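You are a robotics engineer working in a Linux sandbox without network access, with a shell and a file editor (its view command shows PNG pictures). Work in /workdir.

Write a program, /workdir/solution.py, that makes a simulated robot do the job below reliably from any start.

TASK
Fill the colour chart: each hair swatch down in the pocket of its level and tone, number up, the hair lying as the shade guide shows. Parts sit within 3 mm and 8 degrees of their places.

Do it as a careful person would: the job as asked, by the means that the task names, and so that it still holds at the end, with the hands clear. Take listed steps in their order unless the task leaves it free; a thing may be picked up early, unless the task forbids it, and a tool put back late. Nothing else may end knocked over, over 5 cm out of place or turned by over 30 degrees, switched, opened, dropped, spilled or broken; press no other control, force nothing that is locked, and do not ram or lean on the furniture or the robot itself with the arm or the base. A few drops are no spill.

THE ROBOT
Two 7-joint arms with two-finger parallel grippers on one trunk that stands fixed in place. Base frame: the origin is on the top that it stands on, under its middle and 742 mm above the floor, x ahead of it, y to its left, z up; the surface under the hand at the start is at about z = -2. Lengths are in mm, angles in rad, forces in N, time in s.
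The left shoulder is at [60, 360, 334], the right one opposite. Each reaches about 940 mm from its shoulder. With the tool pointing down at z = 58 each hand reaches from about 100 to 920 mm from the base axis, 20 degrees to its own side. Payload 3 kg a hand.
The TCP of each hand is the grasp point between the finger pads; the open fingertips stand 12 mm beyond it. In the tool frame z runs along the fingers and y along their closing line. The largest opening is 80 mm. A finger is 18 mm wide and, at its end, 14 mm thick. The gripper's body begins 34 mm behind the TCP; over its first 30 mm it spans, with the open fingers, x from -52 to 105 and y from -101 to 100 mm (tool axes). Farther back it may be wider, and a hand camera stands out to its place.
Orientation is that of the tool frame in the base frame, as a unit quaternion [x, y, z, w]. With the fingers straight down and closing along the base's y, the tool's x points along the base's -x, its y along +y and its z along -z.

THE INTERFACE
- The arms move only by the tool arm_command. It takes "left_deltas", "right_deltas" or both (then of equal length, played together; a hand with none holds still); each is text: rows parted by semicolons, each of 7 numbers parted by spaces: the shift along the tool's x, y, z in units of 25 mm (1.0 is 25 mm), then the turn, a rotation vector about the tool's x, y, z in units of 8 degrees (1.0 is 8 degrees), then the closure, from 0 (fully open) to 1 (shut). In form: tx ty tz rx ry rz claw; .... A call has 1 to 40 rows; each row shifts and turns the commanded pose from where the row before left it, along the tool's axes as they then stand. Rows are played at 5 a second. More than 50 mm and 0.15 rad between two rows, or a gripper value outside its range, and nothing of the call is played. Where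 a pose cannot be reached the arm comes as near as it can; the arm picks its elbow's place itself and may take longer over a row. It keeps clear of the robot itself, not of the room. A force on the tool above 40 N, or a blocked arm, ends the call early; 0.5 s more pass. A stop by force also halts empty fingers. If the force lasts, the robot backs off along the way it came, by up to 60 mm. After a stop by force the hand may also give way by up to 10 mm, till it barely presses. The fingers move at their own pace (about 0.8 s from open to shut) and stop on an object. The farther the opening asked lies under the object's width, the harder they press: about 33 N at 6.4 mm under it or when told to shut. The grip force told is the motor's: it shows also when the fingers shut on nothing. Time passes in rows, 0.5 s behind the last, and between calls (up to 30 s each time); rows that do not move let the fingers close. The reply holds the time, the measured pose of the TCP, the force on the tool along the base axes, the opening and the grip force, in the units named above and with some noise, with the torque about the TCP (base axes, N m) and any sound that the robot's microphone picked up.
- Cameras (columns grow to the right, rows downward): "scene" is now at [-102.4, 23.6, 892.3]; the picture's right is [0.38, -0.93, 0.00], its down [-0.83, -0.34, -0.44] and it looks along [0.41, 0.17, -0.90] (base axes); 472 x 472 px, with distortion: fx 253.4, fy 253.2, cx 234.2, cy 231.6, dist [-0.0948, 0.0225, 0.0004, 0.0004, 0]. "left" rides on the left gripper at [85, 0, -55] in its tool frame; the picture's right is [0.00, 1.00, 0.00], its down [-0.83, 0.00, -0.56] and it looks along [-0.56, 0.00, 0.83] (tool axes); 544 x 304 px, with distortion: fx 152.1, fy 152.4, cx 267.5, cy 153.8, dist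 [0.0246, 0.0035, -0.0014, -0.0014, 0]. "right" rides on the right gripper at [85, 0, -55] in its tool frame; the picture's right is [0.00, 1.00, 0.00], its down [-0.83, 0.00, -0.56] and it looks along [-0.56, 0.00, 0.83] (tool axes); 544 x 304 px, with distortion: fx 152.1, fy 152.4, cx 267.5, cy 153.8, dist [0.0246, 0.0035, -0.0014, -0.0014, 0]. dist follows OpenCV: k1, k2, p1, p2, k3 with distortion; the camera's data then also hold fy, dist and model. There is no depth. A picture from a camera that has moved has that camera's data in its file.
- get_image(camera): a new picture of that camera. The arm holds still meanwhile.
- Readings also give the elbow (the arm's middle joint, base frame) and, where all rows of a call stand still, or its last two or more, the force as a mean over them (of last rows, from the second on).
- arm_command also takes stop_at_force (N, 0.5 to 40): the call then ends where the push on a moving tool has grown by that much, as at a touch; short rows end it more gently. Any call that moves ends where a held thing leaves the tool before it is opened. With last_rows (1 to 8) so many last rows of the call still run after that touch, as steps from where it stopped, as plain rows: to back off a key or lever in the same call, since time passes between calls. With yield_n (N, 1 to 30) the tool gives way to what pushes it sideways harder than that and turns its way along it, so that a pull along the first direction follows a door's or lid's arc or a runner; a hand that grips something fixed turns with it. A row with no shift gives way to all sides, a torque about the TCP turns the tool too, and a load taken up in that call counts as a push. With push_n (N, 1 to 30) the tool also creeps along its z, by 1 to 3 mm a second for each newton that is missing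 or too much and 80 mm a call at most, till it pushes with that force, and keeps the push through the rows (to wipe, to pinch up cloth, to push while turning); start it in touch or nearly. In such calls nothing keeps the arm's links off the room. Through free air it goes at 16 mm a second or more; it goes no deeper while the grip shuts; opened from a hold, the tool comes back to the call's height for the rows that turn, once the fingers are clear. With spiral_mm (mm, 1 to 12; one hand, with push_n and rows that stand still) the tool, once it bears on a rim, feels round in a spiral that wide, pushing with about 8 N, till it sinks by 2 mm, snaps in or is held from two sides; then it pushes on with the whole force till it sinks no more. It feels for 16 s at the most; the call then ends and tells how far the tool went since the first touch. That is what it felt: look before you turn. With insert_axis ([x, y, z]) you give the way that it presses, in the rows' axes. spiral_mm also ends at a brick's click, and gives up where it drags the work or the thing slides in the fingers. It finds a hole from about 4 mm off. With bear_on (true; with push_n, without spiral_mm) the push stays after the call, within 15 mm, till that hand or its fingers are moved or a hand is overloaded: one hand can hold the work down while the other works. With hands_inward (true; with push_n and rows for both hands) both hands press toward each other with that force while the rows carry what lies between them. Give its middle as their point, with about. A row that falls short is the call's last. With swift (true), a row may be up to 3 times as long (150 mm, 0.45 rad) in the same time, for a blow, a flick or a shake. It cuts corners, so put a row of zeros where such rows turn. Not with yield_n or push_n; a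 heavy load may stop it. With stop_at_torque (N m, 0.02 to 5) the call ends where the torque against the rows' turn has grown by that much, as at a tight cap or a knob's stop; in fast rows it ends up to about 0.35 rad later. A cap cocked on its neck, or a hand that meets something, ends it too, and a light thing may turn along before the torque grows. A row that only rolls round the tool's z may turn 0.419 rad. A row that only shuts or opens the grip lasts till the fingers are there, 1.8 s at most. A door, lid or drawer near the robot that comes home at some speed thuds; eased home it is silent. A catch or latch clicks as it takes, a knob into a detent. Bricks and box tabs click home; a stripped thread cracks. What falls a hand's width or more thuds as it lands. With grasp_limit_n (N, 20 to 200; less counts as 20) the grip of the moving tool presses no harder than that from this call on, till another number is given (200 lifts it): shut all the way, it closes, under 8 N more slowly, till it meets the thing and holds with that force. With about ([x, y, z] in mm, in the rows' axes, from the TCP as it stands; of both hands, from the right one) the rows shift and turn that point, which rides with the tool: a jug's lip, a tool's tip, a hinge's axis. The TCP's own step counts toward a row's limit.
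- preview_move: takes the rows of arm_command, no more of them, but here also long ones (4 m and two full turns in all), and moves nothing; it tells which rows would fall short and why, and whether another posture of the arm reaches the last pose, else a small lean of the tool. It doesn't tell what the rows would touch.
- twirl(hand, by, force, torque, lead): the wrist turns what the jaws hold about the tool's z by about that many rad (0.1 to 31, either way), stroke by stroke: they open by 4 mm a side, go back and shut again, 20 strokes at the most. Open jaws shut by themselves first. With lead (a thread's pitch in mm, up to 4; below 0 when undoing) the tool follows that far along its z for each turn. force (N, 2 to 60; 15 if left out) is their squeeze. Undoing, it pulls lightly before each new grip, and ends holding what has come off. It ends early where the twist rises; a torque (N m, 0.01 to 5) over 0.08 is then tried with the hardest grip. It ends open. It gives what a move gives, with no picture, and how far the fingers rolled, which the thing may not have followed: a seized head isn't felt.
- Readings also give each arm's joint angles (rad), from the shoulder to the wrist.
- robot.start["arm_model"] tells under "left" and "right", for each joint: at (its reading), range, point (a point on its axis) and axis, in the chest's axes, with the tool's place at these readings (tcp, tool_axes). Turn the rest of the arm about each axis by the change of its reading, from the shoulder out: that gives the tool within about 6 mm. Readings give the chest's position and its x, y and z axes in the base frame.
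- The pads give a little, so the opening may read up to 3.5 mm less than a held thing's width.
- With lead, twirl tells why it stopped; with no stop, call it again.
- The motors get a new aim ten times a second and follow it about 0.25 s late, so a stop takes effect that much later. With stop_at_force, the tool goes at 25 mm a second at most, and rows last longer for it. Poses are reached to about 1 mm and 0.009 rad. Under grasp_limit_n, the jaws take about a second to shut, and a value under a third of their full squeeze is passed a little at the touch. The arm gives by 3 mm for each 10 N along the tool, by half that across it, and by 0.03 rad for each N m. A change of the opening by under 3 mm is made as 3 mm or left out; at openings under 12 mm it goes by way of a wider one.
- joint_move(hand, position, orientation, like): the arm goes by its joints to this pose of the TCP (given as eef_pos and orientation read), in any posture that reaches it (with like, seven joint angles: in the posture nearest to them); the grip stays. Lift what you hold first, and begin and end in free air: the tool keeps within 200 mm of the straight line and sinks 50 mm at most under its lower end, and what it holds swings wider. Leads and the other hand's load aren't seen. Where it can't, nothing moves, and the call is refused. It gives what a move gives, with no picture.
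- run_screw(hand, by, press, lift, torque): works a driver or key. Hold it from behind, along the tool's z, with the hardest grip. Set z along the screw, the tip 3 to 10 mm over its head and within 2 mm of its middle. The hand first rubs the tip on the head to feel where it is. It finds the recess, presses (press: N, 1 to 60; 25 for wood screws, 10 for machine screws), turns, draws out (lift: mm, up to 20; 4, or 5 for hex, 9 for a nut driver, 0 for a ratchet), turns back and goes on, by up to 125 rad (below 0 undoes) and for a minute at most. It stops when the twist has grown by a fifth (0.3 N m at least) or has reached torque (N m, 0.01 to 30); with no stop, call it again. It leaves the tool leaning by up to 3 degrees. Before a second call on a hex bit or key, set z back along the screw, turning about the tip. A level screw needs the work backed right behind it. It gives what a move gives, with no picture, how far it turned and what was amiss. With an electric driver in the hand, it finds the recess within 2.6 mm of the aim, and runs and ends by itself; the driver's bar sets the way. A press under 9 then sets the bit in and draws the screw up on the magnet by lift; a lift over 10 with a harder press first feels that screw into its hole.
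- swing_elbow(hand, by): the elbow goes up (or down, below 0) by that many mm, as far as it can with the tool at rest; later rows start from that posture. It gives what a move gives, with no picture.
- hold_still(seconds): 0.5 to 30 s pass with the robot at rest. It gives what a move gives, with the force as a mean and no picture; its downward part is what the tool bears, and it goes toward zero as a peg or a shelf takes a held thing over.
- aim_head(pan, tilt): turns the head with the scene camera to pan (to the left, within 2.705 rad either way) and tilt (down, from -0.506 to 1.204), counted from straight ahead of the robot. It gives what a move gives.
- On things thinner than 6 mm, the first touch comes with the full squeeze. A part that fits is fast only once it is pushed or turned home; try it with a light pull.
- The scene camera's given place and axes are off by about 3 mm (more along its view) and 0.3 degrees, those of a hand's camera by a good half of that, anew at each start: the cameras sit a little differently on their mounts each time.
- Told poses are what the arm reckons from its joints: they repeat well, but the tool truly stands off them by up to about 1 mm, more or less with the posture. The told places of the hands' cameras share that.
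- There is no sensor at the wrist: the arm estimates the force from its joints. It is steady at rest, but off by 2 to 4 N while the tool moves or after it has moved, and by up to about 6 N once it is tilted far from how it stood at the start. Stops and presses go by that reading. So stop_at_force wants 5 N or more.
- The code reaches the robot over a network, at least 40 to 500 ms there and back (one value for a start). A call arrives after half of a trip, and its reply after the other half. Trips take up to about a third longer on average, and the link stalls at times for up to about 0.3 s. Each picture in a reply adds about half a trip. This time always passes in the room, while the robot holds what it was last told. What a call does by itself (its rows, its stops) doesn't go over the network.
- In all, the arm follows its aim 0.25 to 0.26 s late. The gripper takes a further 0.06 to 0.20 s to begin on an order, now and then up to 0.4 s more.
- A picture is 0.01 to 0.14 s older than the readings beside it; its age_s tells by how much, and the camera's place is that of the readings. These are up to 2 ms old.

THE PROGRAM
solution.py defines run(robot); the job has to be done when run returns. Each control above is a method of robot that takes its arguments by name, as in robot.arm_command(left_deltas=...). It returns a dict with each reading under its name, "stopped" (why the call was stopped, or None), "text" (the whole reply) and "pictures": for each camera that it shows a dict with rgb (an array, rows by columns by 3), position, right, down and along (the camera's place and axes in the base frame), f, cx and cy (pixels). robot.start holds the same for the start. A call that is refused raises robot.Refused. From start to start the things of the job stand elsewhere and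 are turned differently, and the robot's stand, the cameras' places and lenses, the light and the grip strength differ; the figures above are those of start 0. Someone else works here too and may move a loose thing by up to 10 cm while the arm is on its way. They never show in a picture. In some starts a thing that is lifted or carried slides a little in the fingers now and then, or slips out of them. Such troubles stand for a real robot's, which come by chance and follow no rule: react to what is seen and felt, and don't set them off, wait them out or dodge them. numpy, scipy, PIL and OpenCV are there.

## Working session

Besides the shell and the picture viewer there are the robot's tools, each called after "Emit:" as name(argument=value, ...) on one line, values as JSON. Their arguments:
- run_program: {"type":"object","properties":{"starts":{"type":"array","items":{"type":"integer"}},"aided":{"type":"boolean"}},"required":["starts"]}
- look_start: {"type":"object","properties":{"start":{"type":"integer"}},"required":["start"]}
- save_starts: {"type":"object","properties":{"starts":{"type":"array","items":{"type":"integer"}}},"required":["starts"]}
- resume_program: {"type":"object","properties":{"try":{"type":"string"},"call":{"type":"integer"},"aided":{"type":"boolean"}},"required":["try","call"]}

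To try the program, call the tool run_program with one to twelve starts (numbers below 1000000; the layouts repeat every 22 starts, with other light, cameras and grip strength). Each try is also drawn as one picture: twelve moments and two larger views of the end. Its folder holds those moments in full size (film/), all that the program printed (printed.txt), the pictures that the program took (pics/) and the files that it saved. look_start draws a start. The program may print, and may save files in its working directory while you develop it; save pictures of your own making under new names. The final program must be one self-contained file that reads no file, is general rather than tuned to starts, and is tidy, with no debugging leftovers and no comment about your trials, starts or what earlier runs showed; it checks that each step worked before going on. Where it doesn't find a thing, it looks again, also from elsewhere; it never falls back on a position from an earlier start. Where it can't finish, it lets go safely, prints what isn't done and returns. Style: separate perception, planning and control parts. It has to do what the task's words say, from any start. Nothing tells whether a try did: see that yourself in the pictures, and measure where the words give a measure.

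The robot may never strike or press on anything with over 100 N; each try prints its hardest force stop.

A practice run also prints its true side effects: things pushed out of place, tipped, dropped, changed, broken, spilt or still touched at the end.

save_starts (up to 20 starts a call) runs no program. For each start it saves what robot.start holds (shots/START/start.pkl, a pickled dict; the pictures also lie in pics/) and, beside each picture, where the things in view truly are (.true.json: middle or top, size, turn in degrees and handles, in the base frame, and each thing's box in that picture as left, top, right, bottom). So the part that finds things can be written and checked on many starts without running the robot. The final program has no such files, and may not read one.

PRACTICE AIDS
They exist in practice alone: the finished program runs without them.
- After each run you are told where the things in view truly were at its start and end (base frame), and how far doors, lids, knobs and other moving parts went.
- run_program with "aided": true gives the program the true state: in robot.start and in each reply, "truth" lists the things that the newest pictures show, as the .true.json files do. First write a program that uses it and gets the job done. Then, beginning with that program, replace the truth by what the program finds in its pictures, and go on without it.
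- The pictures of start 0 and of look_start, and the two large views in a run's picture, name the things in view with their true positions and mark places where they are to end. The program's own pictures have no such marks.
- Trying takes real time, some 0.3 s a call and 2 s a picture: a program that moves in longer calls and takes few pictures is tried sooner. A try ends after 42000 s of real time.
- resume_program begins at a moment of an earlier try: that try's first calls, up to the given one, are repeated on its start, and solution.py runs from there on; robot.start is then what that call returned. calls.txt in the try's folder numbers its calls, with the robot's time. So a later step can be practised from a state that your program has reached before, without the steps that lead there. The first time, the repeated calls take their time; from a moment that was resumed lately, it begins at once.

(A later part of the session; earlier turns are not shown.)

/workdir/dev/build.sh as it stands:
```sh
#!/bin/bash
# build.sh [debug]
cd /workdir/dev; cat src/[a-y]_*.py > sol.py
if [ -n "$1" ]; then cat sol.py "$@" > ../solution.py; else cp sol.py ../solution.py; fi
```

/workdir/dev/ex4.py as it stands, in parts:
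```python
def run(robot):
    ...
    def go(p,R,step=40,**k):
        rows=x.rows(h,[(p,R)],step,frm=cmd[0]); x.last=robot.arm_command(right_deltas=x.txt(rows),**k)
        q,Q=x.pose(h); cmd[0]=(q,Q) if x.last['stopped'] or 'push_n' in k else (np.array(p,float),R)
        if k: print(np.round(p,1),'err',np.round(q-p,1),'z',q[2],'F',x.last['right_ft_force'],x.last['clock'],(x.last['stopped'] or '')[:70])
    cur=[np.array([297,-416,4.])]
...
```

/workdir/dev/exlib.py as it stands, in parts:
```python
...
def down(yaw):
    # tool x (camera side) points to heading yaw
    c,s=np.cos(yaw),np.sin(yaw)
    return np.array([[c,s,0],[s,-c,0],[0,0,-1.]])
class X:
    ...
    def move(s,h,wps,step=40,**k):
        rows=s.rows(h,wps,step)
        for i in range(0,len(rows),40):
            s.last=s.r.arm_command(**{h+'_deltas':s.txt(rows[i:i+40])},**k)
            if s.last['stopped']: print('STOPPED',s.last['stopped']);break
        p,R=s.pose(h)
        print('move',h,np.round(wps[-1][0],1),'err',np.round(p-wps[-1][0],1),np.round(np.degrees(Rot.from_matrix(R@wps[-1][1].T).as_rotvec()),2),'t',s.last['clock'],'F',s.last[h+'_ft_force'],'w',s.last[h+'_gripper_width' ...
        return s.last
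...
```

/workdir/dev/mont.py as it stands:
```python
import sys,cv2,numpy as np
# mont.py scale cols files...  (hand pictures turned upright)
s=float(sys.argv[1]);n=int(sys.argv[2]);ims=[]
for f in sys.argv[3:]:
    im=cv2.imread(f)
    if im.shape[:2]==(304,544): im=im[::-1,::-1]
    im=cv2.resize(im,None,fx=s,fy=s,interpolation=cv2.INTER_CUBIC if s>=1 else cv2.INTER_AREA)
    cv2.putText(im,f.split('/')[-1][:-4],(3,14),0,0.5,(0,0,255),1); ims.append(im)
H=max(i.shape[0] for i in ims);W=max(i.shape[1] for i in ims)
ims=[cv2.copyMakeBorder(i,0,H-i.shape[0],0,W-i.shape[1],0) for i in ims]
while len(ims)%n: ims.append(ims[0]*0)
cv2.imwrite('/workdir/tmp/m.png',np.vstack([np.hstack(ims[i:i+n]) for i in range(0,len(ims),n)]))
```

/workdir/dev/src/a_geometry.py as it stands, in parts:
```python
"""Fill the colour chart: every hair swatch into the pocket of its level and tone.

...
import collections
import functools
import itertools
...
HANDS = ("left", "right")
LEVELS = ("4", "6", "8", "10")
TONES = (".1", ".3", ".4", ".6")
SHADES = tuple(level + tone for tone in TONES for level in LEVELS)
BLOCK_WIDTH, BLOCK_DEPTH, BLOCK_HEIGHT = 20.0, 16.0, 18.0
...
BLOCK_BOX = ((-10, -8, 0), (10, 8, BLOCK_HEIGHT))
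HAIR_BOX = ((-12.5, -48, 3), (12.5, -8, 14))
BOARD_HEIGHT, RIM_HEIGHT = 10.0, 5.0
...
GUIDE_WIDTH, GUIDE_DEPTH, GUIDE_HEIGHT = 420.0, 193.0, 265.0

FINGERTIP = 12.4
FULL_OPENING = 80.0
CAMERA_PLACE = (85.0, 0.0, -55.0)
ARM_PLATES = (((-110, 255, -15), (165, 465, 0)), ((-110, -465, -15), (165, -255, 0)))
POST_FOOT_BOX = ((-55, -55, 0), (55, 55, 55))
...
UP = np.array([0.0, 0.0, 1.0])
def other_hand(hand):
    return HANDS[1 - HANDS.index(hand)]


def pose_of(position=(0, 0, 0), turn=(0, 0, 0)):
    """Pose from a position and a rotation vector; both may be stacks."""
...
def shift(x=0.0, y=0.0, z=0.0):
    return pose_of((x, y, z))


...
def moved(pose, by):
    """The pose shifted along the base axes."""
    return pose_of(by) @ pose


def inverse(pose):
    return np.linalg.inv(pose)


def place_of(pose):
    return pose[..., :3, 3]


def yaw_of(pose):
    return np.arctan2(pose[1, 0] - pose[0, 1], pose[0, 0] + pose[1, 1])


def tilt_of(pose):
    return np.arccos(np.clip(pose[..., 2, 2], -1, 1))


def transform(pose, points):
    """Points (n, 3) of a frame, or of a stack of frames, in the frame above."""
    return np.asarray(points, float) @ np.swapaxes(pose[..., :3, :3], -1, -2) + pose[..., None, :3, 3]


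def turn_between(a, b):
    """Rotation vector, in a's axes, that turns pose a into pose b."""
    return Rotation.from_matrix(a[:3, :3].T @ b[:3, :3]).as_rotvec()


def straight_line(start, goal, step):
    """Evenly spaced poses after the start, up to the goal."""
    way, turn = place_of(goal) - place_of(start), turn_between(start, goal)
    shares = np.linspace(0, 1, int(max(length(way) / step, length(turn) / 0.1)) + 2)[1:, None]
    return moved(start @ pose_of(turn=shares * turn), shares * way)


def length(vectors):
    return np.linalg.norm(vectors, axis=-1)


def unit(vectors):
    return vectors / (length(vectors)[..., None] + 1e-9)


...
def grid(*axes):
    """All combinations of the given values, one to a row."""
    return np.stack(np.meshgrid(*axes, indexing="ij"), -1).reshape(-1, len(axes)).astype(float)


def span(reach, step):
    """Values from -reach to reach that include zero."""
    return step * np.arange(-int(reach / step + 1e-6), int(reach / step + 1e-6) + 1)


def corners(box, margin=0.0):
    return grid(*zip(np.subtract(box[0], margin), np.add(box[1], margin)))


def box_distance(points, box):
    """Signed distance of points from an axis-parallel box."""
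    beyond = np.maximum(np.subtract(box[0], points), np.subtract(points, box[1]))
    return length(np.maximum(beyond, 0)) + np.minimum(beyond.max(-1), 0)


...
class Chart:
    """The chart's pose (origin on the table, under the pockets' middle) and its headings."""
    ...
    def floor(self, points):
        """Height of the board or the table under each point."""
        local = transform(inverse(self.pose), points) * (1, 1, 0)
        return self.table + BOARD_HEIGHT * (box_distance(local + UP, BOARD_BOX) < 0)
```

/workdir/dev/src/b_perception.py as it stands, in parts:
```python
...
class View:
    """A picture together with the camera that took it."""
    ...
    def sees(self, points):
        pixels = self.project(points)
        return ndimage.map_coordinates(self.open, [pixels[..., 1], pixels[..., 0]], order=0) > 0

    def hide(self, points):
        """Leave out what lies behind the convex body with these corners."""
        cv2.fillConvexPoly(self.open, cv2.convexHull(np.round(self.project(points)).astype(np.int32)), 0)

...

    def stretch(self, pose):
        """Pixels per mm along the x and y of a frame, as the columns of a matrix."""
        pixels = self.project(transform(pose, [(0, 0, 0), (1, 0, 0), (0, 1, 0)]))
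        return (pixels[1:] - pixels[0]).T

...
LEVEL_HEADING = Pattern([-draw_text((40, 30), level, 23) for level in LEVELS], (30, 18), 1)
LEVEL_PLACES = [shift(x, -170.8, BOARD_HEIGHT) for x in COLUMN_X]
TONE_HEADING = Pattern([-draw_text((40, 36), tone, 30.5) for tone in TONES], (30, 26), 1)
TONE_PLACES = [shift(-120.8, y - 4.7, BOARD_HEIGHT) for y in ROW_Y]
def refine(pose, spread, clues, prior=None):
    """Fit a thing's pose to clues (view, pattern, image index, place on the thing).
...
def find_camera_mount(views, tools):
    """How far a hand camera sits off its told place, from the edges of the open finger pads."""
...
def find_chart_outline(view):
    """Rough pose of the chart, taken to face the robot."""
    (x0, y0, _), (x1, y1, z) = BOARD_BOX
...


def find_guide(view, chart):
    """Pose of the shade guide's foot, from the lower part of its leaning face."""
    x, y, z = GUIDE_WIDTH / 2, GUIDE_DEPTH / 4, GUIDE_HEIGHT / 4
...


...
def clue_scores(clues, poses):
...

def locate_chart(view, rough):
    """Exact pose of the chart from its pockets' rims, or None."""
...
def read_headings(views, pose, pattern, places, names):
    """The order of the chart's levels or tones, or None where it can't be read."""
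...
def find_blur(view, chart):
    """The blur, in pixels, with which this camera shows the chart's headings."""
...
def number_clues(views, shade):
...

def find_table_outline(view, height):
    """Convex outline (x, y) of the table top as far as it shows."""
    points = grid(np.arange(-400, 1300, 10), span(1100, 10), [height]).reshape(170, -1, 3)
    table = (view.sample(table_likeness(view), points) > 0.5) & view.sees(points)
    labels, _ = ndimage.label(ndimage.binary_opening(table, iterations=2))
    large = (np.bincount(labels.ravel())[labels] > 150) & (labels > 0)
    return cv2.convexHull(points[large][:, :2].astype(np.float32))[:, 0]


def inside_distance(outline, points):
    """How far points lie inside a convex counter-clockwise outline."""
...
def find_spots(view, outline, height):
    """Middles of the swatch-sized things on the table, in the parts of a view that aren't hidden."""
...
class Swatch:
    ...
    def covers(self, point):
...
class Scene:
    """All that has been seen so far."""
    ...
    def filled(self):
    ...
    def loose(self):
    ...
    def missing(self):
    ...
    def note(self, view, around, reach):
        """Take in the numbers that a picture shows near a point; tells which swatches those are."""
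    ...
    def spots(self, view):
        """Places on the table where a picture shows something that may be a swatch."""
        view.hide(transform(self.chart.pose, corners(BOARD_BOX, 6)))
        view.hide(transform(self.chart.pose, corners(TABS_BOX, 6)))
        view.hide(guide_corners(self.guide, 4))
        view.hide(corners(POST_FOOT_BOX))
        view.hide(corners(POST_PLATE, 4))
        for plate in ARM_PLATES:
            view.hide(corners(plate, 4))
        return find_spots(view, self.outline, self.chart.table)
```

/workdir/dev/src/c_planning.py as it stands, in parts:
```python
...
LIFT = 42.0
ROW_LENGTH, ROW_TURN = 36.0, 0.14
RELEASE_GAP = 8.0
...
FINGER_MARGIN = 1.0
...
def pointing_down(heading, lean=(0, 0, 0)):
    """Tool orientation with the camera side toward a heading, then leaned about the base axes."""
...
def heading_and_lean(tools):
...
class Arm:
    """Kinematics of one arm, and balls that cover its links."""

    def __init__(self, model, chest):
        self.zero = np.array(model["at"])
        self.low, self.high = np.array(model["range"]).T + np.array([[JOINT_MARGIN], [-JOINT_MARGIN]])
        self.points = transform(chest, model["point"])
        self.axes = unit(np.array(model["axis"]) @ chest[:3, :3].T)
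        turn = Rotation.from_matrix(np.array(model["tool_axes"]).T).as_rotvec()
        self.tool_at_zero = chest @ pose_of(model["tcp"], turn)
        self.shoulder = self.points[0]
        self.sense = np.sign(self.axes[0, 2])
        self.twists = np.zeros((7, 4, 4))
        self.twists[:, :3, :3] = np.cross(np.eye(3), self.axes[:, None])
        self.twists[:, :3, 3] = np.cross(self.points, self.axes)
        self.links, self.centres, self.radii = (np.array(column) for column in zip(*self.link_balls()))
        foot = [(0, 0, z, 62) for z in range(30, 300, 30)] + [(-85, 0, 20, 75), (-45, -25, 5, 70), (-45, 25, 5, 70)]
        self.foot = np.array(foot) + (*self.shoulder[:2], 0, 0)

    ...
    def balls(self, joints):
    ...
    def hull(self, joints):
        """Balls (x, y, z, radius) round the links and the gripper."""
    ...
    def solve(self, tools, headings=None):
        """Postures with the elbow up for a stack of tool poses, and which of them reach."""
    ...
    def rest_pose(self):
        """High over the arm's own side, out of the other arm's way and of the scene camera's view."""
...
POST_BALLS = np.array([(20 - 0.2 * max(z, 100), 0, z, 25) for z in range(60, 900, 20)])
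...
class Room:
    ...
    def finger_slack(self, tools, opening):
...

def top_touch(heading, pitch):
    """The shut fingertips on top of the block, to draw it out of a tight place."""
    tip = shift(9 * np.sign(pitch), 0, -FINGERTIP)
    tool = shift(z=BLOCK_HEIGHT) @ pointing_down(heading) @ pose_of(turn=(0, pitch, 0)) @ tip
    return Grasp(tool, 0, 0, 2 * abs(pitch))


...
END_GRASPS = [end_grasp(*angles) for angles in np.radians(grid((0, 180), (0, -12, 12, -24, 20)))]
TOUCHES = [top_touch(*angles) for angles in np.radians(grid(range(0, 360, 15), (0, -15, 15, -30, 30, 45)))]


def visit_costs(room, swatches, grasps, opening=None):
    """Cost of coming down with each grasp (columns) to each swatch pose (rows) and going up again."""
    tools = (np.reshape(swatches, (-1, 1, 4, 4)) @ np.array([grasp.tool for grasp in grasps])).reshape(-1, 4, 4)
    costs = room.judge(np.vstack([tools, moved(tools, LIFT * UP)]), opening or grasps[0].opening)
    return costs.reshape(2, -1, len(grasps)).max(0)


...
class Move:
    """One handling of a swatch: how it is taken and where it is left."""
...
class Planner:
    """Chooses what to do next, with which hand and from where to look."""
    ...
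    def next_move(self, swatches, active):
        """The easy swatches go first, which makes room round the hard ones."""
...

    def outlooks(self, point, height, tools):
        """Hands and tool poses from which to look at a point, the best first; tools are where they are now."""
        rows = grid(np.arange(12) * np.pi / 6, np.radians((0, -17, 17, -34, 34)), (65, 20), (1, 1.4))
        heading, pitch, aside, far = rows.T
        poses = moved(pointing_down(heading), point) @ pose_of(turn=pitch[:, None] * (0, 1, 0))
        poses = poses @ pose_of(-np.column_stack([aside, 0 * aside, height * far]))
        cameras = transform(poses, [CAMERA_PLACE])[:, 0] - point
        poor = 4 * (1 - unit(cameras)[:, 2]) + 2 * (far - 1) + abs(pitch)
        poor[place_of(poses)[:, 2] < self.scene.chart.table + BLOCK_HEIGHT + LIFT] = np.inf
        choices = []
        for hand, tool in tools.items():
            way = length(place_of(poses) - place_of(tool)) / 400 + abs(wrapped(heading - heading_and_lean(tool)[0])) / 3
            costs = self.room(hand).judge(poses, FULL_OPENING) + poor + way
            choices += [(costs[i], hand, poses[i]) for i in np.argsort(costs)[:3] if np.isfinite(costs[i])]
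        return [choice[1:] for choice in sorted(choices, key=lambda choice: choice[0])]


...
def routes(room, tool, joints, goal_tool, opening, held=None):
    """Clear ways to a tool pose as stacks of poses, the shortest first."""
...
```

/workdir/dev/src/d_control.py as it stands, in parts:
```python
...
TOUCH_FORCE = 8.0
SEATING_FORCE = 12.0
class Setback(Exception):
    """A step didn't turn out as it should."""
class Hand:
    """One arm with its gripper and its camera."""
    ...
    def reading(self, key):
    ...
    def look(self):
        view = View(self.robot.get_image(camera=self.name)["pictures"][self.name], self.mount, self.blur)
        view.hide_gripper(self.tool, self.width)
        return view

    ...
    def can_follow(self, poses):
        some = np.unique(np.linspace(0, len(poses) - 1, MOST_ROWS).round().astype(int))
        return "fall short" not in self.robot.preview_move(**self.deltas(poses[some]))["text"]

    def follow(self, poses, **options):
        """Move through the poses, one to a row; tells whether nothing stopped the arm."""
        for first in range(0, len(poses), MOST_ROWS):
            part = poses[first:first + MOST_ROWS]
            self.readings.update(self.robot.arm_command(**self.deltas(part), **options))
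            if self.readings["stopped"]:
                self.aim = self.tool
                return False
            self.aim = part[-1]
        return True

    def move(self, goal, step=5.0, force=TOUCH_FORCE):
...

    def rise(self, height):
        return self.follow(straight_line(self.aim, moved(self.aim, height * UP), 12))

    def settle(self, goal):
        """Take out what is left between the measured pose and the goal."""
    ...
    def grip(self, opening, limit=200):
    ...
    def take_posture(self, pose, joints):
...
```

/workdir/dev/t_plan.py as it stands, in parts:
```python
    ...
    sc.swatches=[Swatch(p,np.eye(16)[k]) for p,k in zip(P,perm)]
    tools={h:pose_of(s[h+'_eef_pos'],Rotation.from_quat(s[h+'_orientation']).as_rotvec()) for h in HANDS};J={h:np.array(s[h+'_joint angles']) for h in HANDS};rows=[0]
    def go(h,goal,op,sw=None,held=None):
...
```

```bash
cd /workdir; grep PROBE runs/008_start15/printed.txt | cut -c1-130; grep -v PROBE runs/008_start15/printed.txt | head -24; grep -c "preview says" runs/008_start15/printed.txt;grep -c "no route" runs/008_start15/printed.txt; ls runs/008_start15/pics; python dev/mont.py 1.4 2 runs/008_start15/pics/00[1-9]_*.png
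```

```text
PROBE foot 0.0 0 0 robot limit 145 mine 213 hand 136 ik 230 [("the arm would meet the robot's body", '5.0')]
PROBE foot 0.0 0 -30 robot limit 115 mine 115 hand 109 ik 230 [("the arm would meet the robot's body", '5.0')]
PROBE foot 0.0 180 30 robot limit 155 mine 151 hand 151 ik 230 [("the arm would meet the robot's body", '4.0')]
PROBE foot 0.0 90 0 robot limit 195 mine 213 hand 183 ik 230 [("the arm would meet the robot's body", '5.0')]
PROBE foot 0.0 -90 0 robot limit 200 mine 213 hand 183 ik 230 [("the arm would meet the robot's body", '4.0')]
PROBE foot 0.0 -45 -30 robot limit 135 mine 127 hand 119 ik 230 [("the arm would meet the robot's body", '5.0')]
PROBE foot 0.0 -120 -30 robot limit 210 mine 206 hand 206 ik 230 [("the arm would meet the robot's body", '6.0')]
PROBE foot -30.0 0 0 robot limit 150 mine 148 hand 136 ik 230 [("the arm would meet the robot's body", '5.0')]
PROBE foot -30.0 0 -30 robot limit 120 mine 120 hand 108 ik 230 [("the arm would meet the robot's body", '5.0')]
PROBE foot -30.0 180 45 robot limit 130 mine 123 hand 123 ik 230 [("the arm would meet the robot's body", '5.0')]
PROBE foot -30.0 180 30 robot limit 155 mine 151 hand 151 ik 230 [("the arm would meet the robot's body", '5.0')]
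PROBE foot -30.0 90 0 robot limit 200 mine 183 hand 183 ik 230 [("the arm would meet the robot's body", '3.0')]
PROBE foot -30.0 -90 0 robot limit 200 mine 183 hand 183 ik 230 [("the arm would meet the robot's body", '5.0')]
PROBE foot -30.0 45 -30 robot limit 130 mine 125 hand 119 ik 230 [("the arm would meet the robot's body", '5.0')]
PROBE foot -30.0 -45 -30 robot limit 135 mine 119 hand 119 ik 230 [("the arm would meet the robot's body", '5.0')]
PROBE foot -30.0 -120 -30 robot limit 210 mine 230 hand 206 ik 230 [("the arm would meet the robot's body", '19.0')]
PROBE foot -60.0 0 0 robot limit 150 mine 165 hand 136 ik 230 [("the arm would meet the robot's body", '5.0')]
PROBE foot -60.0 0 -30 robot limit 120 mine 108 hand 108 ik 230 [("the arm would meet the robot's body", '5.0')]
PROBE foot -60.0 180 45 robot limit 130 mine 123 hand 123 ik 230 [("the arm would meet the robot's body", '5.0')]
PROBE foot -60.0 180 30 robot limit 160 mine 151 hand 151 ik 230 [("the arm would meet the robot's body", '5.0')]
PROBE foot -60.0 90 0 robot limit 200 mine 183 hand 183 ik 230 [("the arm would meet the robot's body", '5.0')]
PROBE foot -60.0 -90 0 robot limit 205 mine 183 hand 183 ik 230 [("the arm would meet the robot's body", '5.0')]
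PROBE foot -60.0 45 -30 robot limit 135 mine 135 hand 119 ik 230 [("the arm would meet the robot's body", '5.0')]
PROBE foot -90.0 120 -30 robot limit 210 mine 208 hand 208 ik 230 [("the arm would meet the robot's body", '10.0')]
PROBE post -30.0 0 -30 robot limit 55 mine 71 hand 71 ik 200 [("the arm would meet the robot's body", '5.0')]
PROBE post -30.0 180 45 robot limit 55 mine 82 hand 82 ik 200 [("the arm would meet the robot's body", '5.0')]
PROBE post -30.0 180 30 robot limit 70 mine 111 hand 111 ik 200 [("the arm would meet the robot's body", '5.0')]
PROBE post -30.0 45 -30 robot limit 65 mine 200 hand 200 ik 200 [("the arm would meet the robot's body", '4.0')]
PROBE post -30.0 -45 -30 robot limit 65 mine 74 hand 74 ik 200 [("the arm would meet the robot's body", '4.0')]
PROBE post -30.0 120 -30 robot limit 145 mine 170 hand 170 ik 200 [("the arm would meet the robot's body", '4.0')]
PROBE post 0.0 0 0 robot limit 80 mine 127 hand 99 ik 200 [("the arm would meet the robot's body", '5.0')]
PROBE post 0.0 0 -30 robot limit 55 mine 176 hand 176 ik 200 [("the arm would meet the robot's body", '5.0')]
PROBE post 0.0 180 45 robot limit 55 mine 82 hand 82 ik 200 [("the arm would meet the robot's body", '5.0')]
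PROBE post 0.0 180 30 robot limit 70 mine 110 hand 110 ik 200 [("the arm would meet the robot's body", '4.0')]
PROBE post 0.0 90 0 robot limit 130 mine 156 hand 156 ik 200 [("the arm would meet the robot's body", '3.0')]
PROBE post 0.0 -90 0 robot limit 130 mine 156 hand 156 ik 200 [("the arm would meet the robot's body", '4.0')]
PROBE post 0.0 45 -30 robot limit 60 mine 81 hand 74 ik 200 [("the arm would meet the robot's body", '5.0')]
PROBE post 0.0 -45 -30 robot limit 65 mine 200 hand 200 ik 30 [("the arm would meet the robot's body", '3.0')]
left [369.9 390.2 493.9] True [ 0.  -0.2  0.4] [ 0.27 -0.8  -0.23  2.34 -0.16  1.59  0.1 ] [-0.1  -0.77 -0.    2.34  0.    1.57 -0.1 ]
right [ 369.9 -389.8  493.9] True [-0.4 -0.1 -0.3] [-0.21 -0.78  0.08  2.34  0.05  1.57 -0.16] [-0.1  -0.77  0.    2.34 -0.    1.57 -0.1 ]
[-0.09 -0.77 -0.    2.34 -0.    1.57 -0.1 ] 8.7
[-0.1  -0.77  0.    2.34  0.    1.57 -0.1 ] 9.8
right [290. 360.  75.] True [ 1.9  0.4 -1. ] [ 0.94  1.06  0.49  1.19 -0.51  1.01 -1.66] [ 1.26  0.98  0.    1.22  0.    0.94 -1.88]
right [290. 360.  75.] True [ 0.9  0.4 -0.3] [ 0.85  1.33  0.7   0.77 -0.2   1.36 -1.94] [ 1.08  1.23  0.16  0.78  0.33  1.37 -2.1 ]
right [290. 360.  75.] True [ 3.2  0.8 -1.2] [1.03 1.27 0.27 0.73 0.21 1.39 1.08] [1.08 1.23 0.16 0.78 0.33 1.37 1.04]
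right [290. 360.  75.] True [ 1.5  0.6 -1.3] [ 0.81  1.15  0.72  1.17 -0.75  1.09 -3.14] [ 1.26  0.98  0.01  1.22 -0.01  0.94 -3.45]
right [290. 360.  75.] True [1.1 0.8 0.1] [ 1.07  1.01  0.29  1.2  -0.29  0.97 -0.17] [ 1.26  0.98  0.    1.22  0.    0.94 -0.31]
right [290. 360.  75.] True [0.7 0.6 0. ] [ 0.63  1.1   0.74  1.45 -0.23  0.62 -1.19] [ 0.99  0.93  0.27  1.44  0.46  0.66 -1.57]
right [290. 360.  75.] True [ 1.4  0.5 -0.4] [ 1.41  0.86 -0.18  1.68 -0.09  0.1   0.38] [ 1.41  0.86 -0.17  1.69 -0.1   0.1   0.38]
right [259.19 245.    75.  ] True [ 0.71  0.3  -0.1 ] [ 0.89  0.68  0.38  1.85 -0.38  0.68 -1.13] [ 1.25  0.63  0.    1.87  0.    0.64 -1.37]
right [259.19 245.    75.  ] True [1.11 0.7  0.4 ] [ 0.46  0.84  0.74  1.9  -0.    0.57 -1.59] [ 0.92  0.66  0.27  1.88  0.6   0.66 -1.98]
right [259.19 245.    75.  ] True [1.71 1.4  0.  ] [0.76 0.74 0.37 1.83 0.8  0.79 0.95] [0.8  0.72 0.33 1.84 0.84 0.81 0.92]
right [259.19 245.    75.  ] True [ 1.81  1.1  -0.1 ] [0.93 0.67 0.25 1.87 0.62 0.67 1.15] [0.92 0.66 0.27 1.88 0.6  0.66 1.16]
right [259.19 245.    75.  ] True [ 2.11  0.9  -0.3 ] [ 0.58  0.82  0.74  1.82 -0.75  0.81 -2.49] [ 1.25  0.63  0.    1.87  0.    0.64 -2.94]
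right [259.19 245.    75.  ] True [ 1.21  1.   -0.3 ] [ 1.08  0.64  0.18  1.86 -0.18  0.65  0.33] [1.25 0.63 0.   1.87 0.   0.64 0.21]
right [259.19 245.    75.  ] True [ 1.11  0.3  -0.8 ] [ 0.51  1.03  0.82  1.53 -0.31  1.16 -2.08] [ 1.05  0.8   0.13  1.54  0.33  1.17 -2.44]
right [259.19 245.    75.  ] True [ 1.41  0.   -0.4 ] [ 0.63  0.71  0.58  2.13  0.04  0.01 -0.84] [ 0.67  0.7   0.58  2.13  0.19  0.   -0.96]
right [259.19 245.    75.  ] True [1.11 1.1  0.  ] [ 2.06  0.81 -0.72  2.09  0.43  0.12  0.65] [ 1.84  0.69 -0.58  2.09 -0.4   0.11  1.29]
right [175.   160.81  75.  ] True [0.6  1.09 0.  ] [ 1.46  0.42 -0.1   2.27  0.09  0.46 -0.81] [ 1.35  0.41  0.    2.27  0.    0.46 -0.74]
right [175.   160.81  75.  ] True [ 1.6   0.49 -0.6 ] [ 0.55  0.58  0.83  2.39  0.87 -0.03 -1.76] [ 0.42  0.63  0.84  2.46  0.17 -0.07 -1.18]
right [175.   160.81  75.  ] True [ 1.6   0.99 -0.7 ] [ 0.27  0.86  0.7   2.36 -1.1  -0.28 -3.4 ] [ 0.24  0.87  0.75  2.4  -0.95 -0.27 -3.56]
right [175.   160.81  75.  ] True [ 0.9   1.09 -0.5 ] [ 0.27  0.77  0.8   2.35 -1.1   0.04 -3.28] [ 0.35  0.69  0.76  2.41 -0.72 -0.04 -3.59]
0
0
000_left.json
000_left.png
000_right.json
000_right.png
000_scene.json
000_scene.png
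008_scene.json
008_scene.png
009_left.json
009_left.png
010_right.json
010_right.png
```

View /workdir/tmp/m.png

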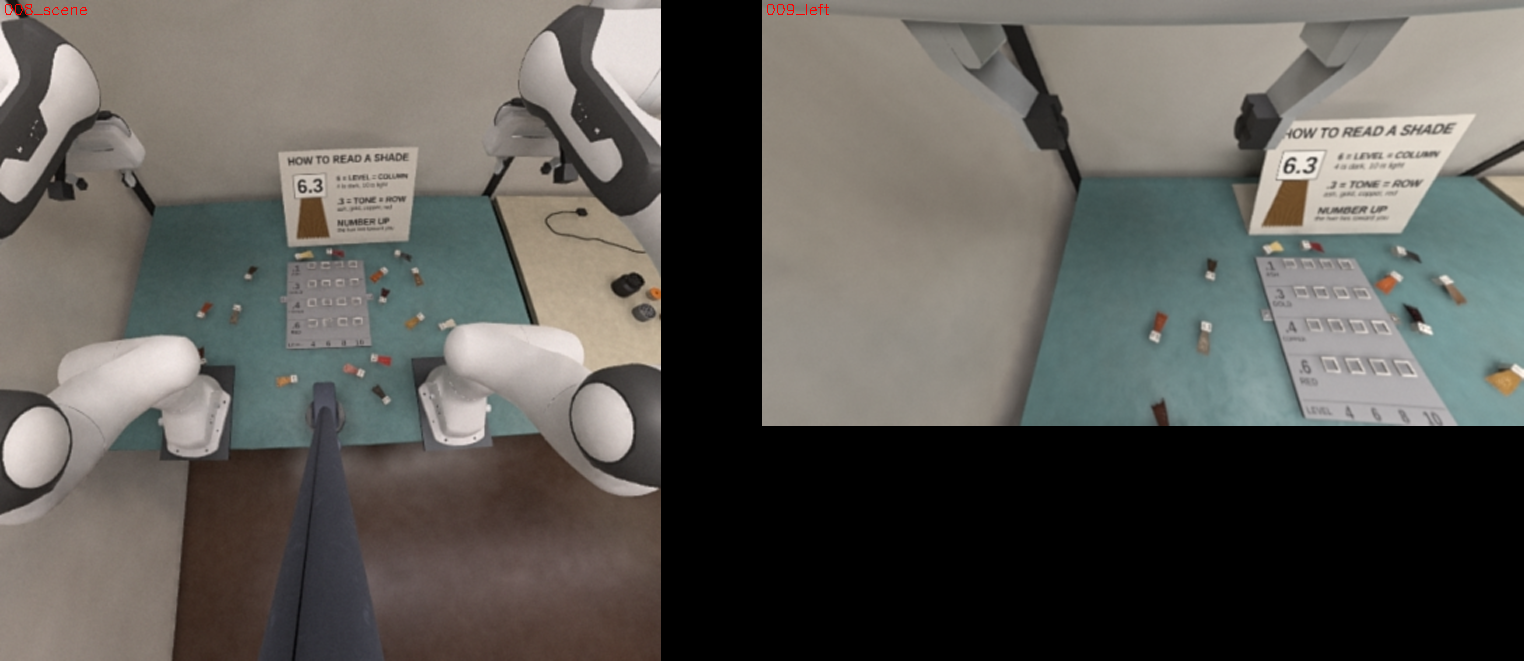

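```bash
cd /workdir/dev
python - <<'EOF'
p='src/c_planning.py';s=open(p).read()
s=s.replace("[(0, 0, z, 62) for z in range(30, 300, 30)] + [(-85, 0, 20, 75), (-45, -25, 5, 70), (-45, 25, 5, 70)]","[(0, 0, z, 72) for z in range(30, 300, 30)] + [(-85, 0, 20, 62), (-45, -25, 5, 57), (-45, 25, 5, 57)]")
s=s.replace('''def top_touch(heading, pitch):
    """The shut fingertips on top of the block, to draw it out of a tight place."""
    tip = shift(9 * np.sign(pitch), 0, -FINGERTIP)
    tool = shift(z=BLOCK_HEIGHT) @ pointing_down(heading) @ pose_of(turn=(0, pitch, 0)) @ tip
''','''def top_touch(heading, pitch):
    """The shut fingertips on top of the block, to draw it out of a tight place."""
    tip = shift(9 * np.sign(pitch), 0, -FINGERTIP)
    nearer = shift(-np.clip(8 * pitch, -5, 5))
    tool = shift(z=BLOCK_HEIGHT) @ pointing_down(heading) @ nearer @ pose_of(turn=(0, pitch, 0)) @ tip
''').replace('(0, -15, 15, -30, 30, 45)','(0, -15, 15, -26, 30, -35, 44, 55)')
s=s.replace('''    def outlooks(self''','''    def chart_outlooks(self):
        """Tool poses from which a hand camera sees the whole chart with its headings."""
        places = [(-20, -65, 180), (-20, -30, 205), (-40, -90, 160), (10, -50, 230)]
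        return [self.scene.chart.pose @ moved(pointing_down(-np.pi / 2), place) for place in places]

    def outlooks(self''')
open(p,'w').write(s)

p='src/d_control.py';s=open(p).read()
s=s.replace('''            if self.readings["stopped"]:
                self.aim = self.tool
                return False
            self.aim = part[-1]
        return True
''','''            if self.readings["stopped"] or "out of reach" in self.readings["text"]:
                self.aim = self.tool
                return False
            self.aim = part[-1]
        return True

    def travel(self, poses):
        """Follow a route through free air, where the measured pose also tells of the commanded one."""
        arrived = self.follow(poses)
        error = place_of(self.tool) - place_of(self.aim)
        self.aim = moved(self.aim, 0.6 * error) @ pose_of(turn=0.3 * turn_between(self.aim, self.tool))
        return arrived
''')
open(p,'w').write(s)

p='src/b_perception.py';s=open(p).read()
s=s.replace('''    def stretch(self, pose):''','''    def hide_balls(self, balls):
        directions = unit(grid(*[(-1, 0, 1)] * 3))
        for *centre, radius in balls[transform(inverse(self.pose), balls[:, :3])[:, 2] > 150]:
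            self.hide(centre + radius * directions)

    def stretch(self, pose):''')
s=s.replace('''        return find_spots(view, self.outline, self.chart.table)
''','''        return find_spots(view, self.outline, self.chart.table)

    def least_seen(self, views):
        """The place on the table, not far from the chart, of which these pictures show least."""
        points = transform(self.chart.pose, grid(span(660, 15), span(420, 15), [10])).reshape(len(span(660, 15)), -1, 3)
        free = (inside_distance(self.outline, points) > 30) & (self.chart.floor(points) == self.chart.table)
        free &= box_distance(transform(inverse(self.guide), points), GUIDE_BOX) > 0
        for box in (POST_FOOT_BOX, *ARM_PLATES):
            free &= box_distance(points[..., :2], np.array(box)[:, :2]) > 0
        unseen = free * 0.1 ** np.sum([view.sees(points) for view in views], 0)
        likely = np.exp(-(length(points - place_of(self.chart.pose)) / 500) ** 4) * (points[..., 0] > 0)
        chance = ndimage.gaussian_filter(unseen * likely, 3) * unseen ** 0.1
        return points[np.unravel_index(chance.argmax(), chance.shape)]
''')
open(p,'w').write(s)
p='src/a_geometry.py';s=open(p).read()
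s=s.replace('\nFINGERTIP =','GUIDE_BOX = ((-GUIDE_WIDTH / 2, 0, 0), (GUIDE_WIDTH / 2, GUIDE_DEPTH, GUIDE_HEIGHT))\n\nFINGERTIP =',1)
open(p,'w').write(s)
EOF
cat > src/e_job.py <<'EOF'
# ----------------------------------------------------------------------------
# The job
# ----------------------------------------------------------------------------

MOST_STEPS = 90
MOST_SEARCHES = 10
CLOSE_LOOK, WIDE_LOOK = 65.0, 170.0


class Job:
    """Finds the chart and the swatches and puts them in one by one, checking each step."""

    def __init__(self, robot):
        self.robot = robot
        readings = dict(robot.start)
        chest = pose_of(readings["chest position"], Rotation.from_matrix(np.transpose(readings["chest axes"])).as_rotvec())
        self.arms = {name: Arm(readings["arm_model"][name], chest) for name in HANDS}
        self.hands = {name: Hand(robot, name, readings) for name in HANDS}
        self.active = None
        self.scene = self.planner = None

    # Getting about

    def go(self, name, goal, load=None, held=None, beyond=()):
        """Take a hand to a pose by a clear route, provided that it can go on to the poses beyond."""
        if self.active not in (None, name):
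            self.park()
        hand = self.hands[name]
        room = self.planner.room(name, load, self.hands[other_hand(name)].joints)
        for route in itertools.islice(routes(room, hand.tool, hand.joints, goal, max(hand.width, hand.opening), held), 3):
            if hand.can_follow(np.array([*route, *beyond])):
                self.active = name
                if not hand.travel(route):
                    raise Setback("the arm was stopped on its way")
                return
        raise Setback("no clear way")

    def park(self):
        """Bring the working hand back to its rest, in its usual posture."""
        name = self.active
        if name is not None:
            pose, joints = self.arms[name].rest_pose(), self.planner.rest_joints[name]
            self.go(name, pose)
            if abs(self.hands[name].joints - joints).max() > 0.3:
                self.hands[name].take_posture(pose, joints)
            self.active = None

    # Looking

    def picture(self, name):
        view = self.hands[name].look() if name in HANDS else View(self.robot.get_image(camera=name)["pictures"][name])
        view.hide_balls(POST_BALLS)
        for hand, arm in self.arms.items():
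            view.hide_balls(np.vstack([arm.hull(self.hands[hand].joints), arm.foot]))
        return view

    def clear_view(self):
        """Raise both hands to their rests, and find how their cameras sit."""
        for name, hand in self.hands.items():
            views, tools, rest = [View(self.robot.start["pictures"][name])], [hand.tool], self.arms[name].rest_pose()
            raised = moved(hand.aim, max(0, GUIDE_HEIGHT + 60 - hand.aim[2, 3]) * UP)
            hand.travel(np.vstack([straight_line(hand.aim, raised, ROW_LENGTH), straight_line(raised, rest, ROW_LENGTH)]))
            hand.take_posture(rest, self.arms[name].solve(rest[None])[0][0])
            hand.mount = find_camera_mount(views + [hand.look()], tools + [hand.tool])

    def overviews(self):
        for name in ("scene", *HANDS):
            yield self.picture(name)
        for pan in (0.0, 0.5, -0.5):
            self.robot.aim_head(pan=pan, tilt=1.1)
            yield self.picture("scene")

    def find_scene(self):
        for view in self.overviews():
            rough = find_chart_outline(view)
            guide = None if rough is None else find_guide(view, Chart(rough))
            if guide is not None:
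                self.scene = Scene(Chart(rough), guide, find_table_outline(view, rough[2, 3]))
                self.planner = Planner(self.arms, self.scene)
                if any([self.study_chart(name) for name in HANDS]):
                    self.scene.guide = find_guide(view, self.scene.chart)
                    return
        raise Setback("the chart and its guide weren't found")

    def study_chart(self, name):
        """Locate the chart exactly and read which pocket takes which shade."""
        views = []
        for tool in self.planner.chart_outlooks():
            with contextlib.suppress(Setback):
                self.go(name, tool)
                views.append(self.picture(name))
                pose = locate_chart(views[-1], self.scene.chart.pose)
                if pose is not None:
                    levels = read_headings(views, pose, LEVEL_HEADING, LEVEL_PLACES, LEVELS)
                    tones = read_headings(views, pose, TONE_HEADING, TONE_PLACES, TONES)
                    if levels and tones:
                        self.scene.chart = Chart(pose, levels, tones)
                        self.hands[name].blur = find_blur(views[-1], self.scene.chart)
                        return True
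        return False

    def look_at(self, point, height=CLOSE_LOOK):
        """A picture of a place from nearby, and the swatches whose numbers it shows."""
        tools = {name: hand.tool for name, hand in self.hands.items()}
        for name, tool in self.planner.outlooks(point + BLOCK_HEIGHT * UP, height, tools):
            with contextlib.suppress(Setback):
                self.go(name, tool)
                view = self.picture(name)
                return view, self.scene.note(view, point, 170)
        raise Setback("a place can't be seen from nearby")

    def search(self):
        """Look for the missing swatches: where something shows from afar, then where little shows."""
        scene = self.scene
        self.park()
        views = [self.picture(name) for name in ("scene", *HANDS)]
        spots = [spot for view in views for spot in scene.spots(view)]
        point, visited, sweeps = place_of(scene.chart.pose), [], 8
        while scene.missing():
            spots = [spot for spot in spots if not any(swatch.covers(spot) for swatch in scene.swatches)]
            spots = [spot for spot in spots if all(length(spot - place) > 30 for place in visited)]
            if spots:
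                point, height = min(spots, key=lambda spot: length(spot - point)), CLOSE_LOOK
                visited.append(point)
            elif sweeps:
                point, height, sweeps = scene.least_seen(views), WIDE_LOOK, sweeps - 1
            else:
                return
            with contextlib.suppress(Setback):
                view, _ = self.look_at(point, height)
                if height == WIDE_LOOK:
                    spots += [spot for spot in scene.spots(view) if length(spot - point) < 300]
                    views.append(view)

    def confirm(self, swatch, seen):
        if swatch not in seen:
            self.scene.swatches = [known for known in self.scene.swatches if known is not swatch]
            raise Setback(f"{swatch.shade} is no longer where it was")

    # Handling

    def hover(self, move):
        """Stand over the swatch and see exactly where it lies; tells the tool pose that takes it."""
        hand, swatch, shade = self.hands[move.hand], move.swatch, move.swatch.shade
        hand.opening = move.grasp.opening
        tool = swatch.pose @ move.grasp.tool
        self.go(move.hand, moved(tool, LIFT * UP), beyond=[tool])
        self.confirm(swatch, self.scene.note(self.picture(move.hand), place_of(swatch.pose), 120))
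        if swatch.shade != shade:
            raise Setback(f"{shade} reads as {swatch.shade} from nearby")
        tool = swatch.pose @ move.grasp.tool
        if self.planner.room(move.hand, swatch).finger_slack(tool[None], hand.opening)[0] < -FINGER_MARGIN:
            raise Setback(f"no room for the fingers at {shade}")
        return tool

    def pick(self, move):
        """Lift the swatch; tells its pose in the tool's frame."""
        hand = self.hands[move.hand]
        if not hand.descend(self.hover(move), BLOCK_HEIGHT):
            raise Setback(f"the fingers met something at {move.swatch.shade}")
        hand.grip(0, 200 if move.grasp.width == BLOCK_WIDTH else 20)
        held = squeezed(inverse(hand.tool) @ move.swatch.pose, move.grasp)
        if not (hand.holds(move.grasp.width) and hand.rise(LIFT) and hand.holds(move.grasp.width)):
            raise Setback(f"{move.swatch.shade} isn't held")
        return held

    def insert(self, move):
        scene, hand, swatch = self.scene, self.hands[move.hand], move.swatch
        held = self.pick(move)
        tool = move.target @ inverse(held)
        self.go(move.hand, moved(tool, (LIFT - BOARD_HEIGHT) * UP), swatch, held, [tool])
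        for _ in range(3):
            view = self.picture(move.hand)
            held = find_held(view, hand.tool, held, swatch.shade)
            pocket = locate_pocket(view, scene.chart, swatch.shade, scene.filled())
            seated = hand.seat(pocket @ inverse(held))
            if seated:
                hand.grip(BLOCK_WIDTH + RELEASE_GAP)
            hand.rise(LIFT - BOARD_HEIGHT)
            if seated:
                swatch.pose = pocket
                self.confirm(swatch, scene.note(self.picture(move.hand), place_of(pocket), 20))
                return
        raise Setback(f"{swatch.shade} doesn't go into its pocket")

    def relay(self, move):
        hand, swatch = self.hands[move.hand], move.swatch
        held = self.pick(move)
        tool = move.target @ inverse(held)
        self.go(move.hand, moved(tool, LIFT * UP), swatch, held, [tool])
        hand.descend(tool, 4)
        hand.grip(move.grasp.opening)
        hand.rise(LIFT)
        swatch.pose = move.target
        self.confirm(swatch, self.scene.note(self.picture(move.hand), place_of(swatch.pose), 60))

    def drag(self, move):
        hand, swatch = self.hands[move.hand], move.swatch
        tool = self.hover(move)
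        way = (place_of(move.target) - place_of(swatch.pose)) * (1, 1, 0)
        hand.descend(moved(tool, -1.8 * UP), 5)
        hand.move(moved(tool, way - 1.8 * UP), force=12)
        swatch.pose = moved(swatch.pose, (place_of(hand.tool) - place_of(tool)) * (1, 1, 0))
        hand.rise(LIFT)
        self.confirm(swatch, self.scene.note(self.picture(move.hand), place_of(swatch.pose), 120))

    def recover(self):
        hand = self.hands[self.active]
        if hand.opening == 0 and hand.width > 10:
            raise RuntimeError("holding")
        hand.rise(max(1, self.scene.chart.table + BLOCK_HEIGHT + LIFT - hand.aim[2, 3]))

    # The whole

    def fill_chart(self):
        scene, searches = self.scene, MOST_SEARCHES
        for _ in range(MOST_STEPS):
            move = Move(np.inf)
            try:
                if scene.missing() and searches:
                    searches -= 1
                    self.search()
                move = self.planner.next_move([swatch for swatch in scene.loose() if swatch.shade not in scene.filled()], self.active)
                if move.kind is None:
                    return
                getattr(self, move.kind)(move)
            except Setback as setback:
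                print(f"Setback: {setback}.")
                if move.kind:
                    move.swatch.failures[move.hand, move.grasp] += 1
                self.recover()


def run(robot):
    job = Job(robot)
    job.clear_view()
    job.find_scene()
    job.fill_chart()
    job.park()
    print("Not done:", set(SHADES) - job.scene.filled())
EOF
python - <<'EOF'
p='/workdir/dev/src/d_control.py';s=open(p).read()
s=s.replace('''    def rise(self, height):''','''    def descend(self, goal, last):
        """Come straight down on a pose, in short rows over the last mm; tells whether nothing was met."""
        above = moved(goal, last * UP)
        return self.follow(np.vstack([straight_line(self.aim, above, 5), straight_line(above, goal, 2.5)]), stop_at_force=TOUCH_FORCE)

    def seat(self, goal):
        """Lower the held block into its pocket; tells whether it went all the way down."""
        above = moved(goal, (RIM_HEIGHT + 2) * UP)
        if not self.descend(above, 4):
            return False
        self.settle(above)
        self.move(moved(self.aim, (goal[2, 3] - 2.5 - self.tool[2, 3]) * UP), 1.6, SEATING_FORCE)
        return self.tool[2, 3] < goal[2, 3] + 1.5 and self.holds(BLOCK_WIDTH)

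    def holds(self, width):
        return abs(self.width - width + 0.8) < 2

    def rise(self, height):''')
open(p,'w').write(s)
p='/workdir/dev/src/a_geometry.py';s=open(p).read()
s=s.replace('import functools','import contextlib\nimport functools')
open(p,'w').write(s)
p='/workdir/dev/src/c_planning.py';s=open(p).read()
s=s.replace('''def visit_costs(''','''def squeezed(held, grasp):
    """A swatch's pose in the tool's frame once the closing fingers have centred and aligned it."""
    error = held @ grasp.tool
    return pose_of(place_of(error) * (1, 0, 1), turn_between(np.eye(4), error) * (0, 1, 0)) @ inverse(grasp.tool)


def visit_costs(''')
open(p,'w').write(s)
p='/workdir/dev/src/b_perception.py';s=open(p).read()
s=s.replace('''def find_table_outline(''','''def find_held(view, tool, held, shade):
    """The held swatch's pose in the tool's frame, in case it has slid between the fingers."""
    view.hide(transform(tool @ held, np.vstack([corners(BLOCK_BOX, 2), corners(HAIR_BOX, 2)])))
    return held


def find_table_outline(''')
open(p,'w').write(s)
EOF
cat > dbg.py <<'EOF'


# ---- debug wrapper ----
import time, pickle, traceback
np.set_printoptions(suppress=True,precision=2,linewidth=220)
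LOG=[];DBG={'truth':[]}
def _p(*a): print('%6.1f'%DBG['job'].hands['left'].readings['clock'],*a)
def _pp(P): return '%s %.1f'%(place_of(P).round(1),np.degrees(yaw_of(P)))+(' tilt %.0f'%np.degrees(tilt_of(P)) if tilt_of(P)>.02 else '')
def _wrap(cls,name,after=None,before=None):
    f=getattr(cls,name)
    def g(self,*a,**k):
        if before: before(self,*a,**k)
        r=f(self,*a,**k)
        if after: after(self,r,*a,**k)
        return r
    setattr(cls,name,g)
class _R:
    def __init__(s,r): s.r=r;s.start=r.start;s.Refused=r.Refused;s.n=0
    def __getattr__(s,k):
        f=getattr(s.r,k)
        def g(**a):
            r=f(**a);s.n+=1
            if k=='get_image':
                DBG['truth']=r.get('truth',[]);c=a['camera'];j=DBG['job'];h=j.hands.get(c)
                LOG.append(dict(n=s.n,cam=c,truth=DBG['truth'],tool=h and h.tool,width=h and h.width,mount=h and h.mount,blur=h and h.blur,phase=DBG.get('phase'),chart=j.scene and j.scene.chart.pose,guide=j.scene and j.scene.guide,notes=[]))
            if k=='preview_move' and 'short' in r['text']: _p('   PREVIEW',r['text'][:170],'...',r['text'][-130:])
            if k=='arm_command' and (r['stopped'] or 'out of reach' in r['text']):
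                h=[x for x in HANDS if x+'_deltas' in a][0];_p('   STOP #%d'%s.n,(r['stopped'] or r['text'][r['text'].index('out of reach'):])[:130],r[h+'_eef_pos'],r[h+'_ft_force'],r[h+'_gripper_width'])
            return r
        return g
def _move(self,m):
    DBG['phase']=m.kind;_p('#%d'%self.robot.n,m.kind.upper(),m.swatch.shade,m.hand,'cost %.1f'%m.cost,_pp(m.swatch.pose),'h%d p%d'%(np.degrees(heading_and_lean(m.grasp.tool)[0]).round(),np.degrees(np.arcsin(m.grasp.tool[2,0])).round()),'' if m.kind=='insert' else _pp(m.target))
for _k in ('insert','relay','drag'): _wrap(Job,_k,before=_move)
_wrap(Job,'look_at',before=lambda s,p,h=0:(DBG.update(phase='look'),_p('#%d'%s.robot.n,'look',p.round(),h)))
_wrap(Job,'search',before=lambda s:_p('SEARCH',len(s.scene.missing())),after=lambda s,r:_p('search done',s.scene.missing(),len(s.scene.swatches)))
_wrap(Job,'study_chart',lambda s,r,n:_p('chart',n,r,_pp(s.scene.chart.pose),s.scene.chart.levels,s.scene.chart.tones,'blur %.1f'%s.hands[n].blur,'mount',s.hands[n].mount))
_wrap(Job,'find_scene',lambda s,r:_p('guide',_pp(s.scene.guide@shift(0,96.5)),[(t['centre'],t['yaw']) for l in LOG for t in l['truth'] if t['name']!='hair swatch'][:1]))
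_wrap(Hand,'seat',lambda s,r,g,*a:_p('   seat',r,(place_of(s.tool)-place_of(g))@g[:3,:3],'F',s.reading('ft_force'),s.width))
_fn=find_numbers
def find_numbers(view,*a):
    t=time.time();R=_fn(view,*a);LOG[-1]['notes']+=[('read',r.pose,r.scores,r.sharpness) for r in R]
    _p('   read',' '.join('%s(%.2f/%.1f/%.1f)'%(r.shade,r.scores.max(),r.sharpness,-np.sort(r.evidence)[-2]) for r in R),'%.1fs'%(time.time()-t));return R
_fh=find_held
def find_held(view,tool,held,shade,*a):
    P=tool@held;F=refine(P,(.5,3,3,.15,.01,.02),number_clues([view],shade));r=_fh(view,tool,held,shade,*a);LOG[-1]['notes'].append(('held',held,shade,r))
    _p('   held',place_of(inverse(P)@F),np.degrees(turn_between(P,F)),clue_scores(number_clues([view],shade),P),clue_scores(number_clues([view],shade),F),'' if r is held else 'LOST' if r is None else ('SLID',place_of(inverse(held)@r),np.degrees(turn_between(held,r))));return r
_lp=locate_pocket
def locate_pocket(view,chart,shade,filled):
    r=_lp(view,chart,shade,filled);LOG[-1]['notes'].append(('pocket',r,shade,set(filled)));_p('   pocket',place_of(inverse(chart.pocket(shade))@r));return r
_wrap(Job,'__init__',lambda s,r,*a:DBG.update(job=s))
_run=run
def run(robot):
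    t=time.process_time()
    try: _run(_R(robot))
    except Exception: print(traceback.format_exc())
    pickle.dump(LOG,open('log.pkl','wb'));print('cpu %.0f'%(time.process_time()-t),'pics',len(LOG));print('.\n'*1+' '*1500)
EOF
./build.sh dbg.py; python -c "import sol"
```

```text
(no output)
```

Emit:
run_program(starts=[4], aided=true)

```text
start 4: the program ran to its end; ended at 125 s after 90 calls; force stops 0; side effects: cc swatch is still touched; picture: runs/009_start4/film.png
truly, at the start (base frame, mm): hair swatch middle [519.0, -273.0, 4.0], turned 116.0 degrees; hair swatch middle [444.0, -196.0, 4.0], turned -47.0 degrees; hair swatch middle [401.0, 339.0, 4.0], turned 28.0 degrees; hair swatch middle [339.0, -255.0, 4.0], turned -1.0 degrees; hair swatch middle [439.0, 241.0, 4.0], turned 58.0 degrees; hair swatch middle [415.0, -291.0, 4.0], turned 32.0 degrees; hair swatch middle [145.0, -14.0, 4.0], turned 63.0 degrees; hair swatch middle [169.0, 113.0, 4.0], turned 19.0 degrees; hair swatch middle [260.0, 292.0, 4.0], turned -52.0 degrees; hair swatch middle [552.0, 148.0, 4.0], turned 84.0 degrees; hair swatch middle [151.0, -93.0, 4.0], turned -55.0 degrees; hair swatch middle [524.0, 234.0, 4.0], turned -66.0 degrees; hair swatch middle [235.0, -221.0, 4.0], turned 145.0 degrees; hair swatch middle [254.0, 168.0, 4.0], turned -128.0 degrees; hair swatch middle [297.0, -416.0, 4.0], turned -166.0 degrees; hair swatch middle [588.0, 299.0, 4.0], turned 72.0 degrees
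truly, at the end (base frame, mm): hair swatch middle [519.0, -273.0, 4.0], turned 116.0 degrees; hair swatch middle [483.0, -5.0, 50.0], turned -92.0 degrees; hair swatch middle [401.0, 339.0, 4.0], turned 28.0 degrees; hair swatch middle [339.0, -255.0, 4.0], turned -1.0 degrees; hair swatch middle [414.0, 44.0, 14.0], turned -92.0 degrees; hair swatch middle [415.0, -291.0, 4.0], turned 32.0 degrees; hair swatch middle [145.0, -14.0, 4.0], turned 63.0 degrees; hair swatch middle [169.0, 113.0, 4.0], turned 19.0 degrees; hair swatch middle [260.0, 292.0, 4.0], turned -52.0 degrees; hair swatch middle [552.0, 148.0, 4.0], turned 84.0 degrees; hair swatch middle [151.0, -93.0, 4.0], turned -55.0 degrees; hair swatch middle [524.0, 234.0, 4.0], turned -66.0 degrees; hair swatch middle [235.0, -221.0, 4.0], turned 145.0 degrees; hair swatch middle [254.0, 168.0, 4.0], turned -128.0 degrees; hair swatch middle [297.0, -416.0, 4.0], turned -166.0 degrees; hair swatch middle [588.0, 299.0, 4.0], turned 72.0 degrees
 [500.6, -5.4, 28.6] [-0.1, 0.0, -0.2] 19.2
 124.0    seat False [-0.31  0.06 -3.93] F [-0.1  0.  -0.2] 19.2
Setback: 6.1 doesn't go into its pocket.
Traceback (most recent call last):
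  File "solution.py", line 1531, in fill_chart
    getattr(self, move.kind)(move)
    ~~~~~~~~~~~~~~~~~~~~~~~~^^^^^^
  File "solution.py", line 1558, in g
    r=f(self,*a,**k)
  File "solution.py", line 1489, in insert
    raise Setback(f"{swatch.shade} doesn't go into its pocket")
<run_path>.Setback: 6.1 doesn't go into its pocket

During handling of the above exception, another exception occurred:

Traceback (most recent call last):
  File "solution.py", line 1599, in run
    try: _run(_R(robot))
         ~~~~^^^^^^^^^^^
  File "solution.py", line 1543, in run
    job.fill_chart()
    ~~~~~~~~~~~~~~^^
  File "solution.py", line 1536, in fill_chart
    self.recover()
    ~~~~~~~~~~~~^^
  File "solution.py", line 1515, in recover
    raise RuntimeError("holding")
RuntimeError: holding

cpu 25 pics 24
.
```

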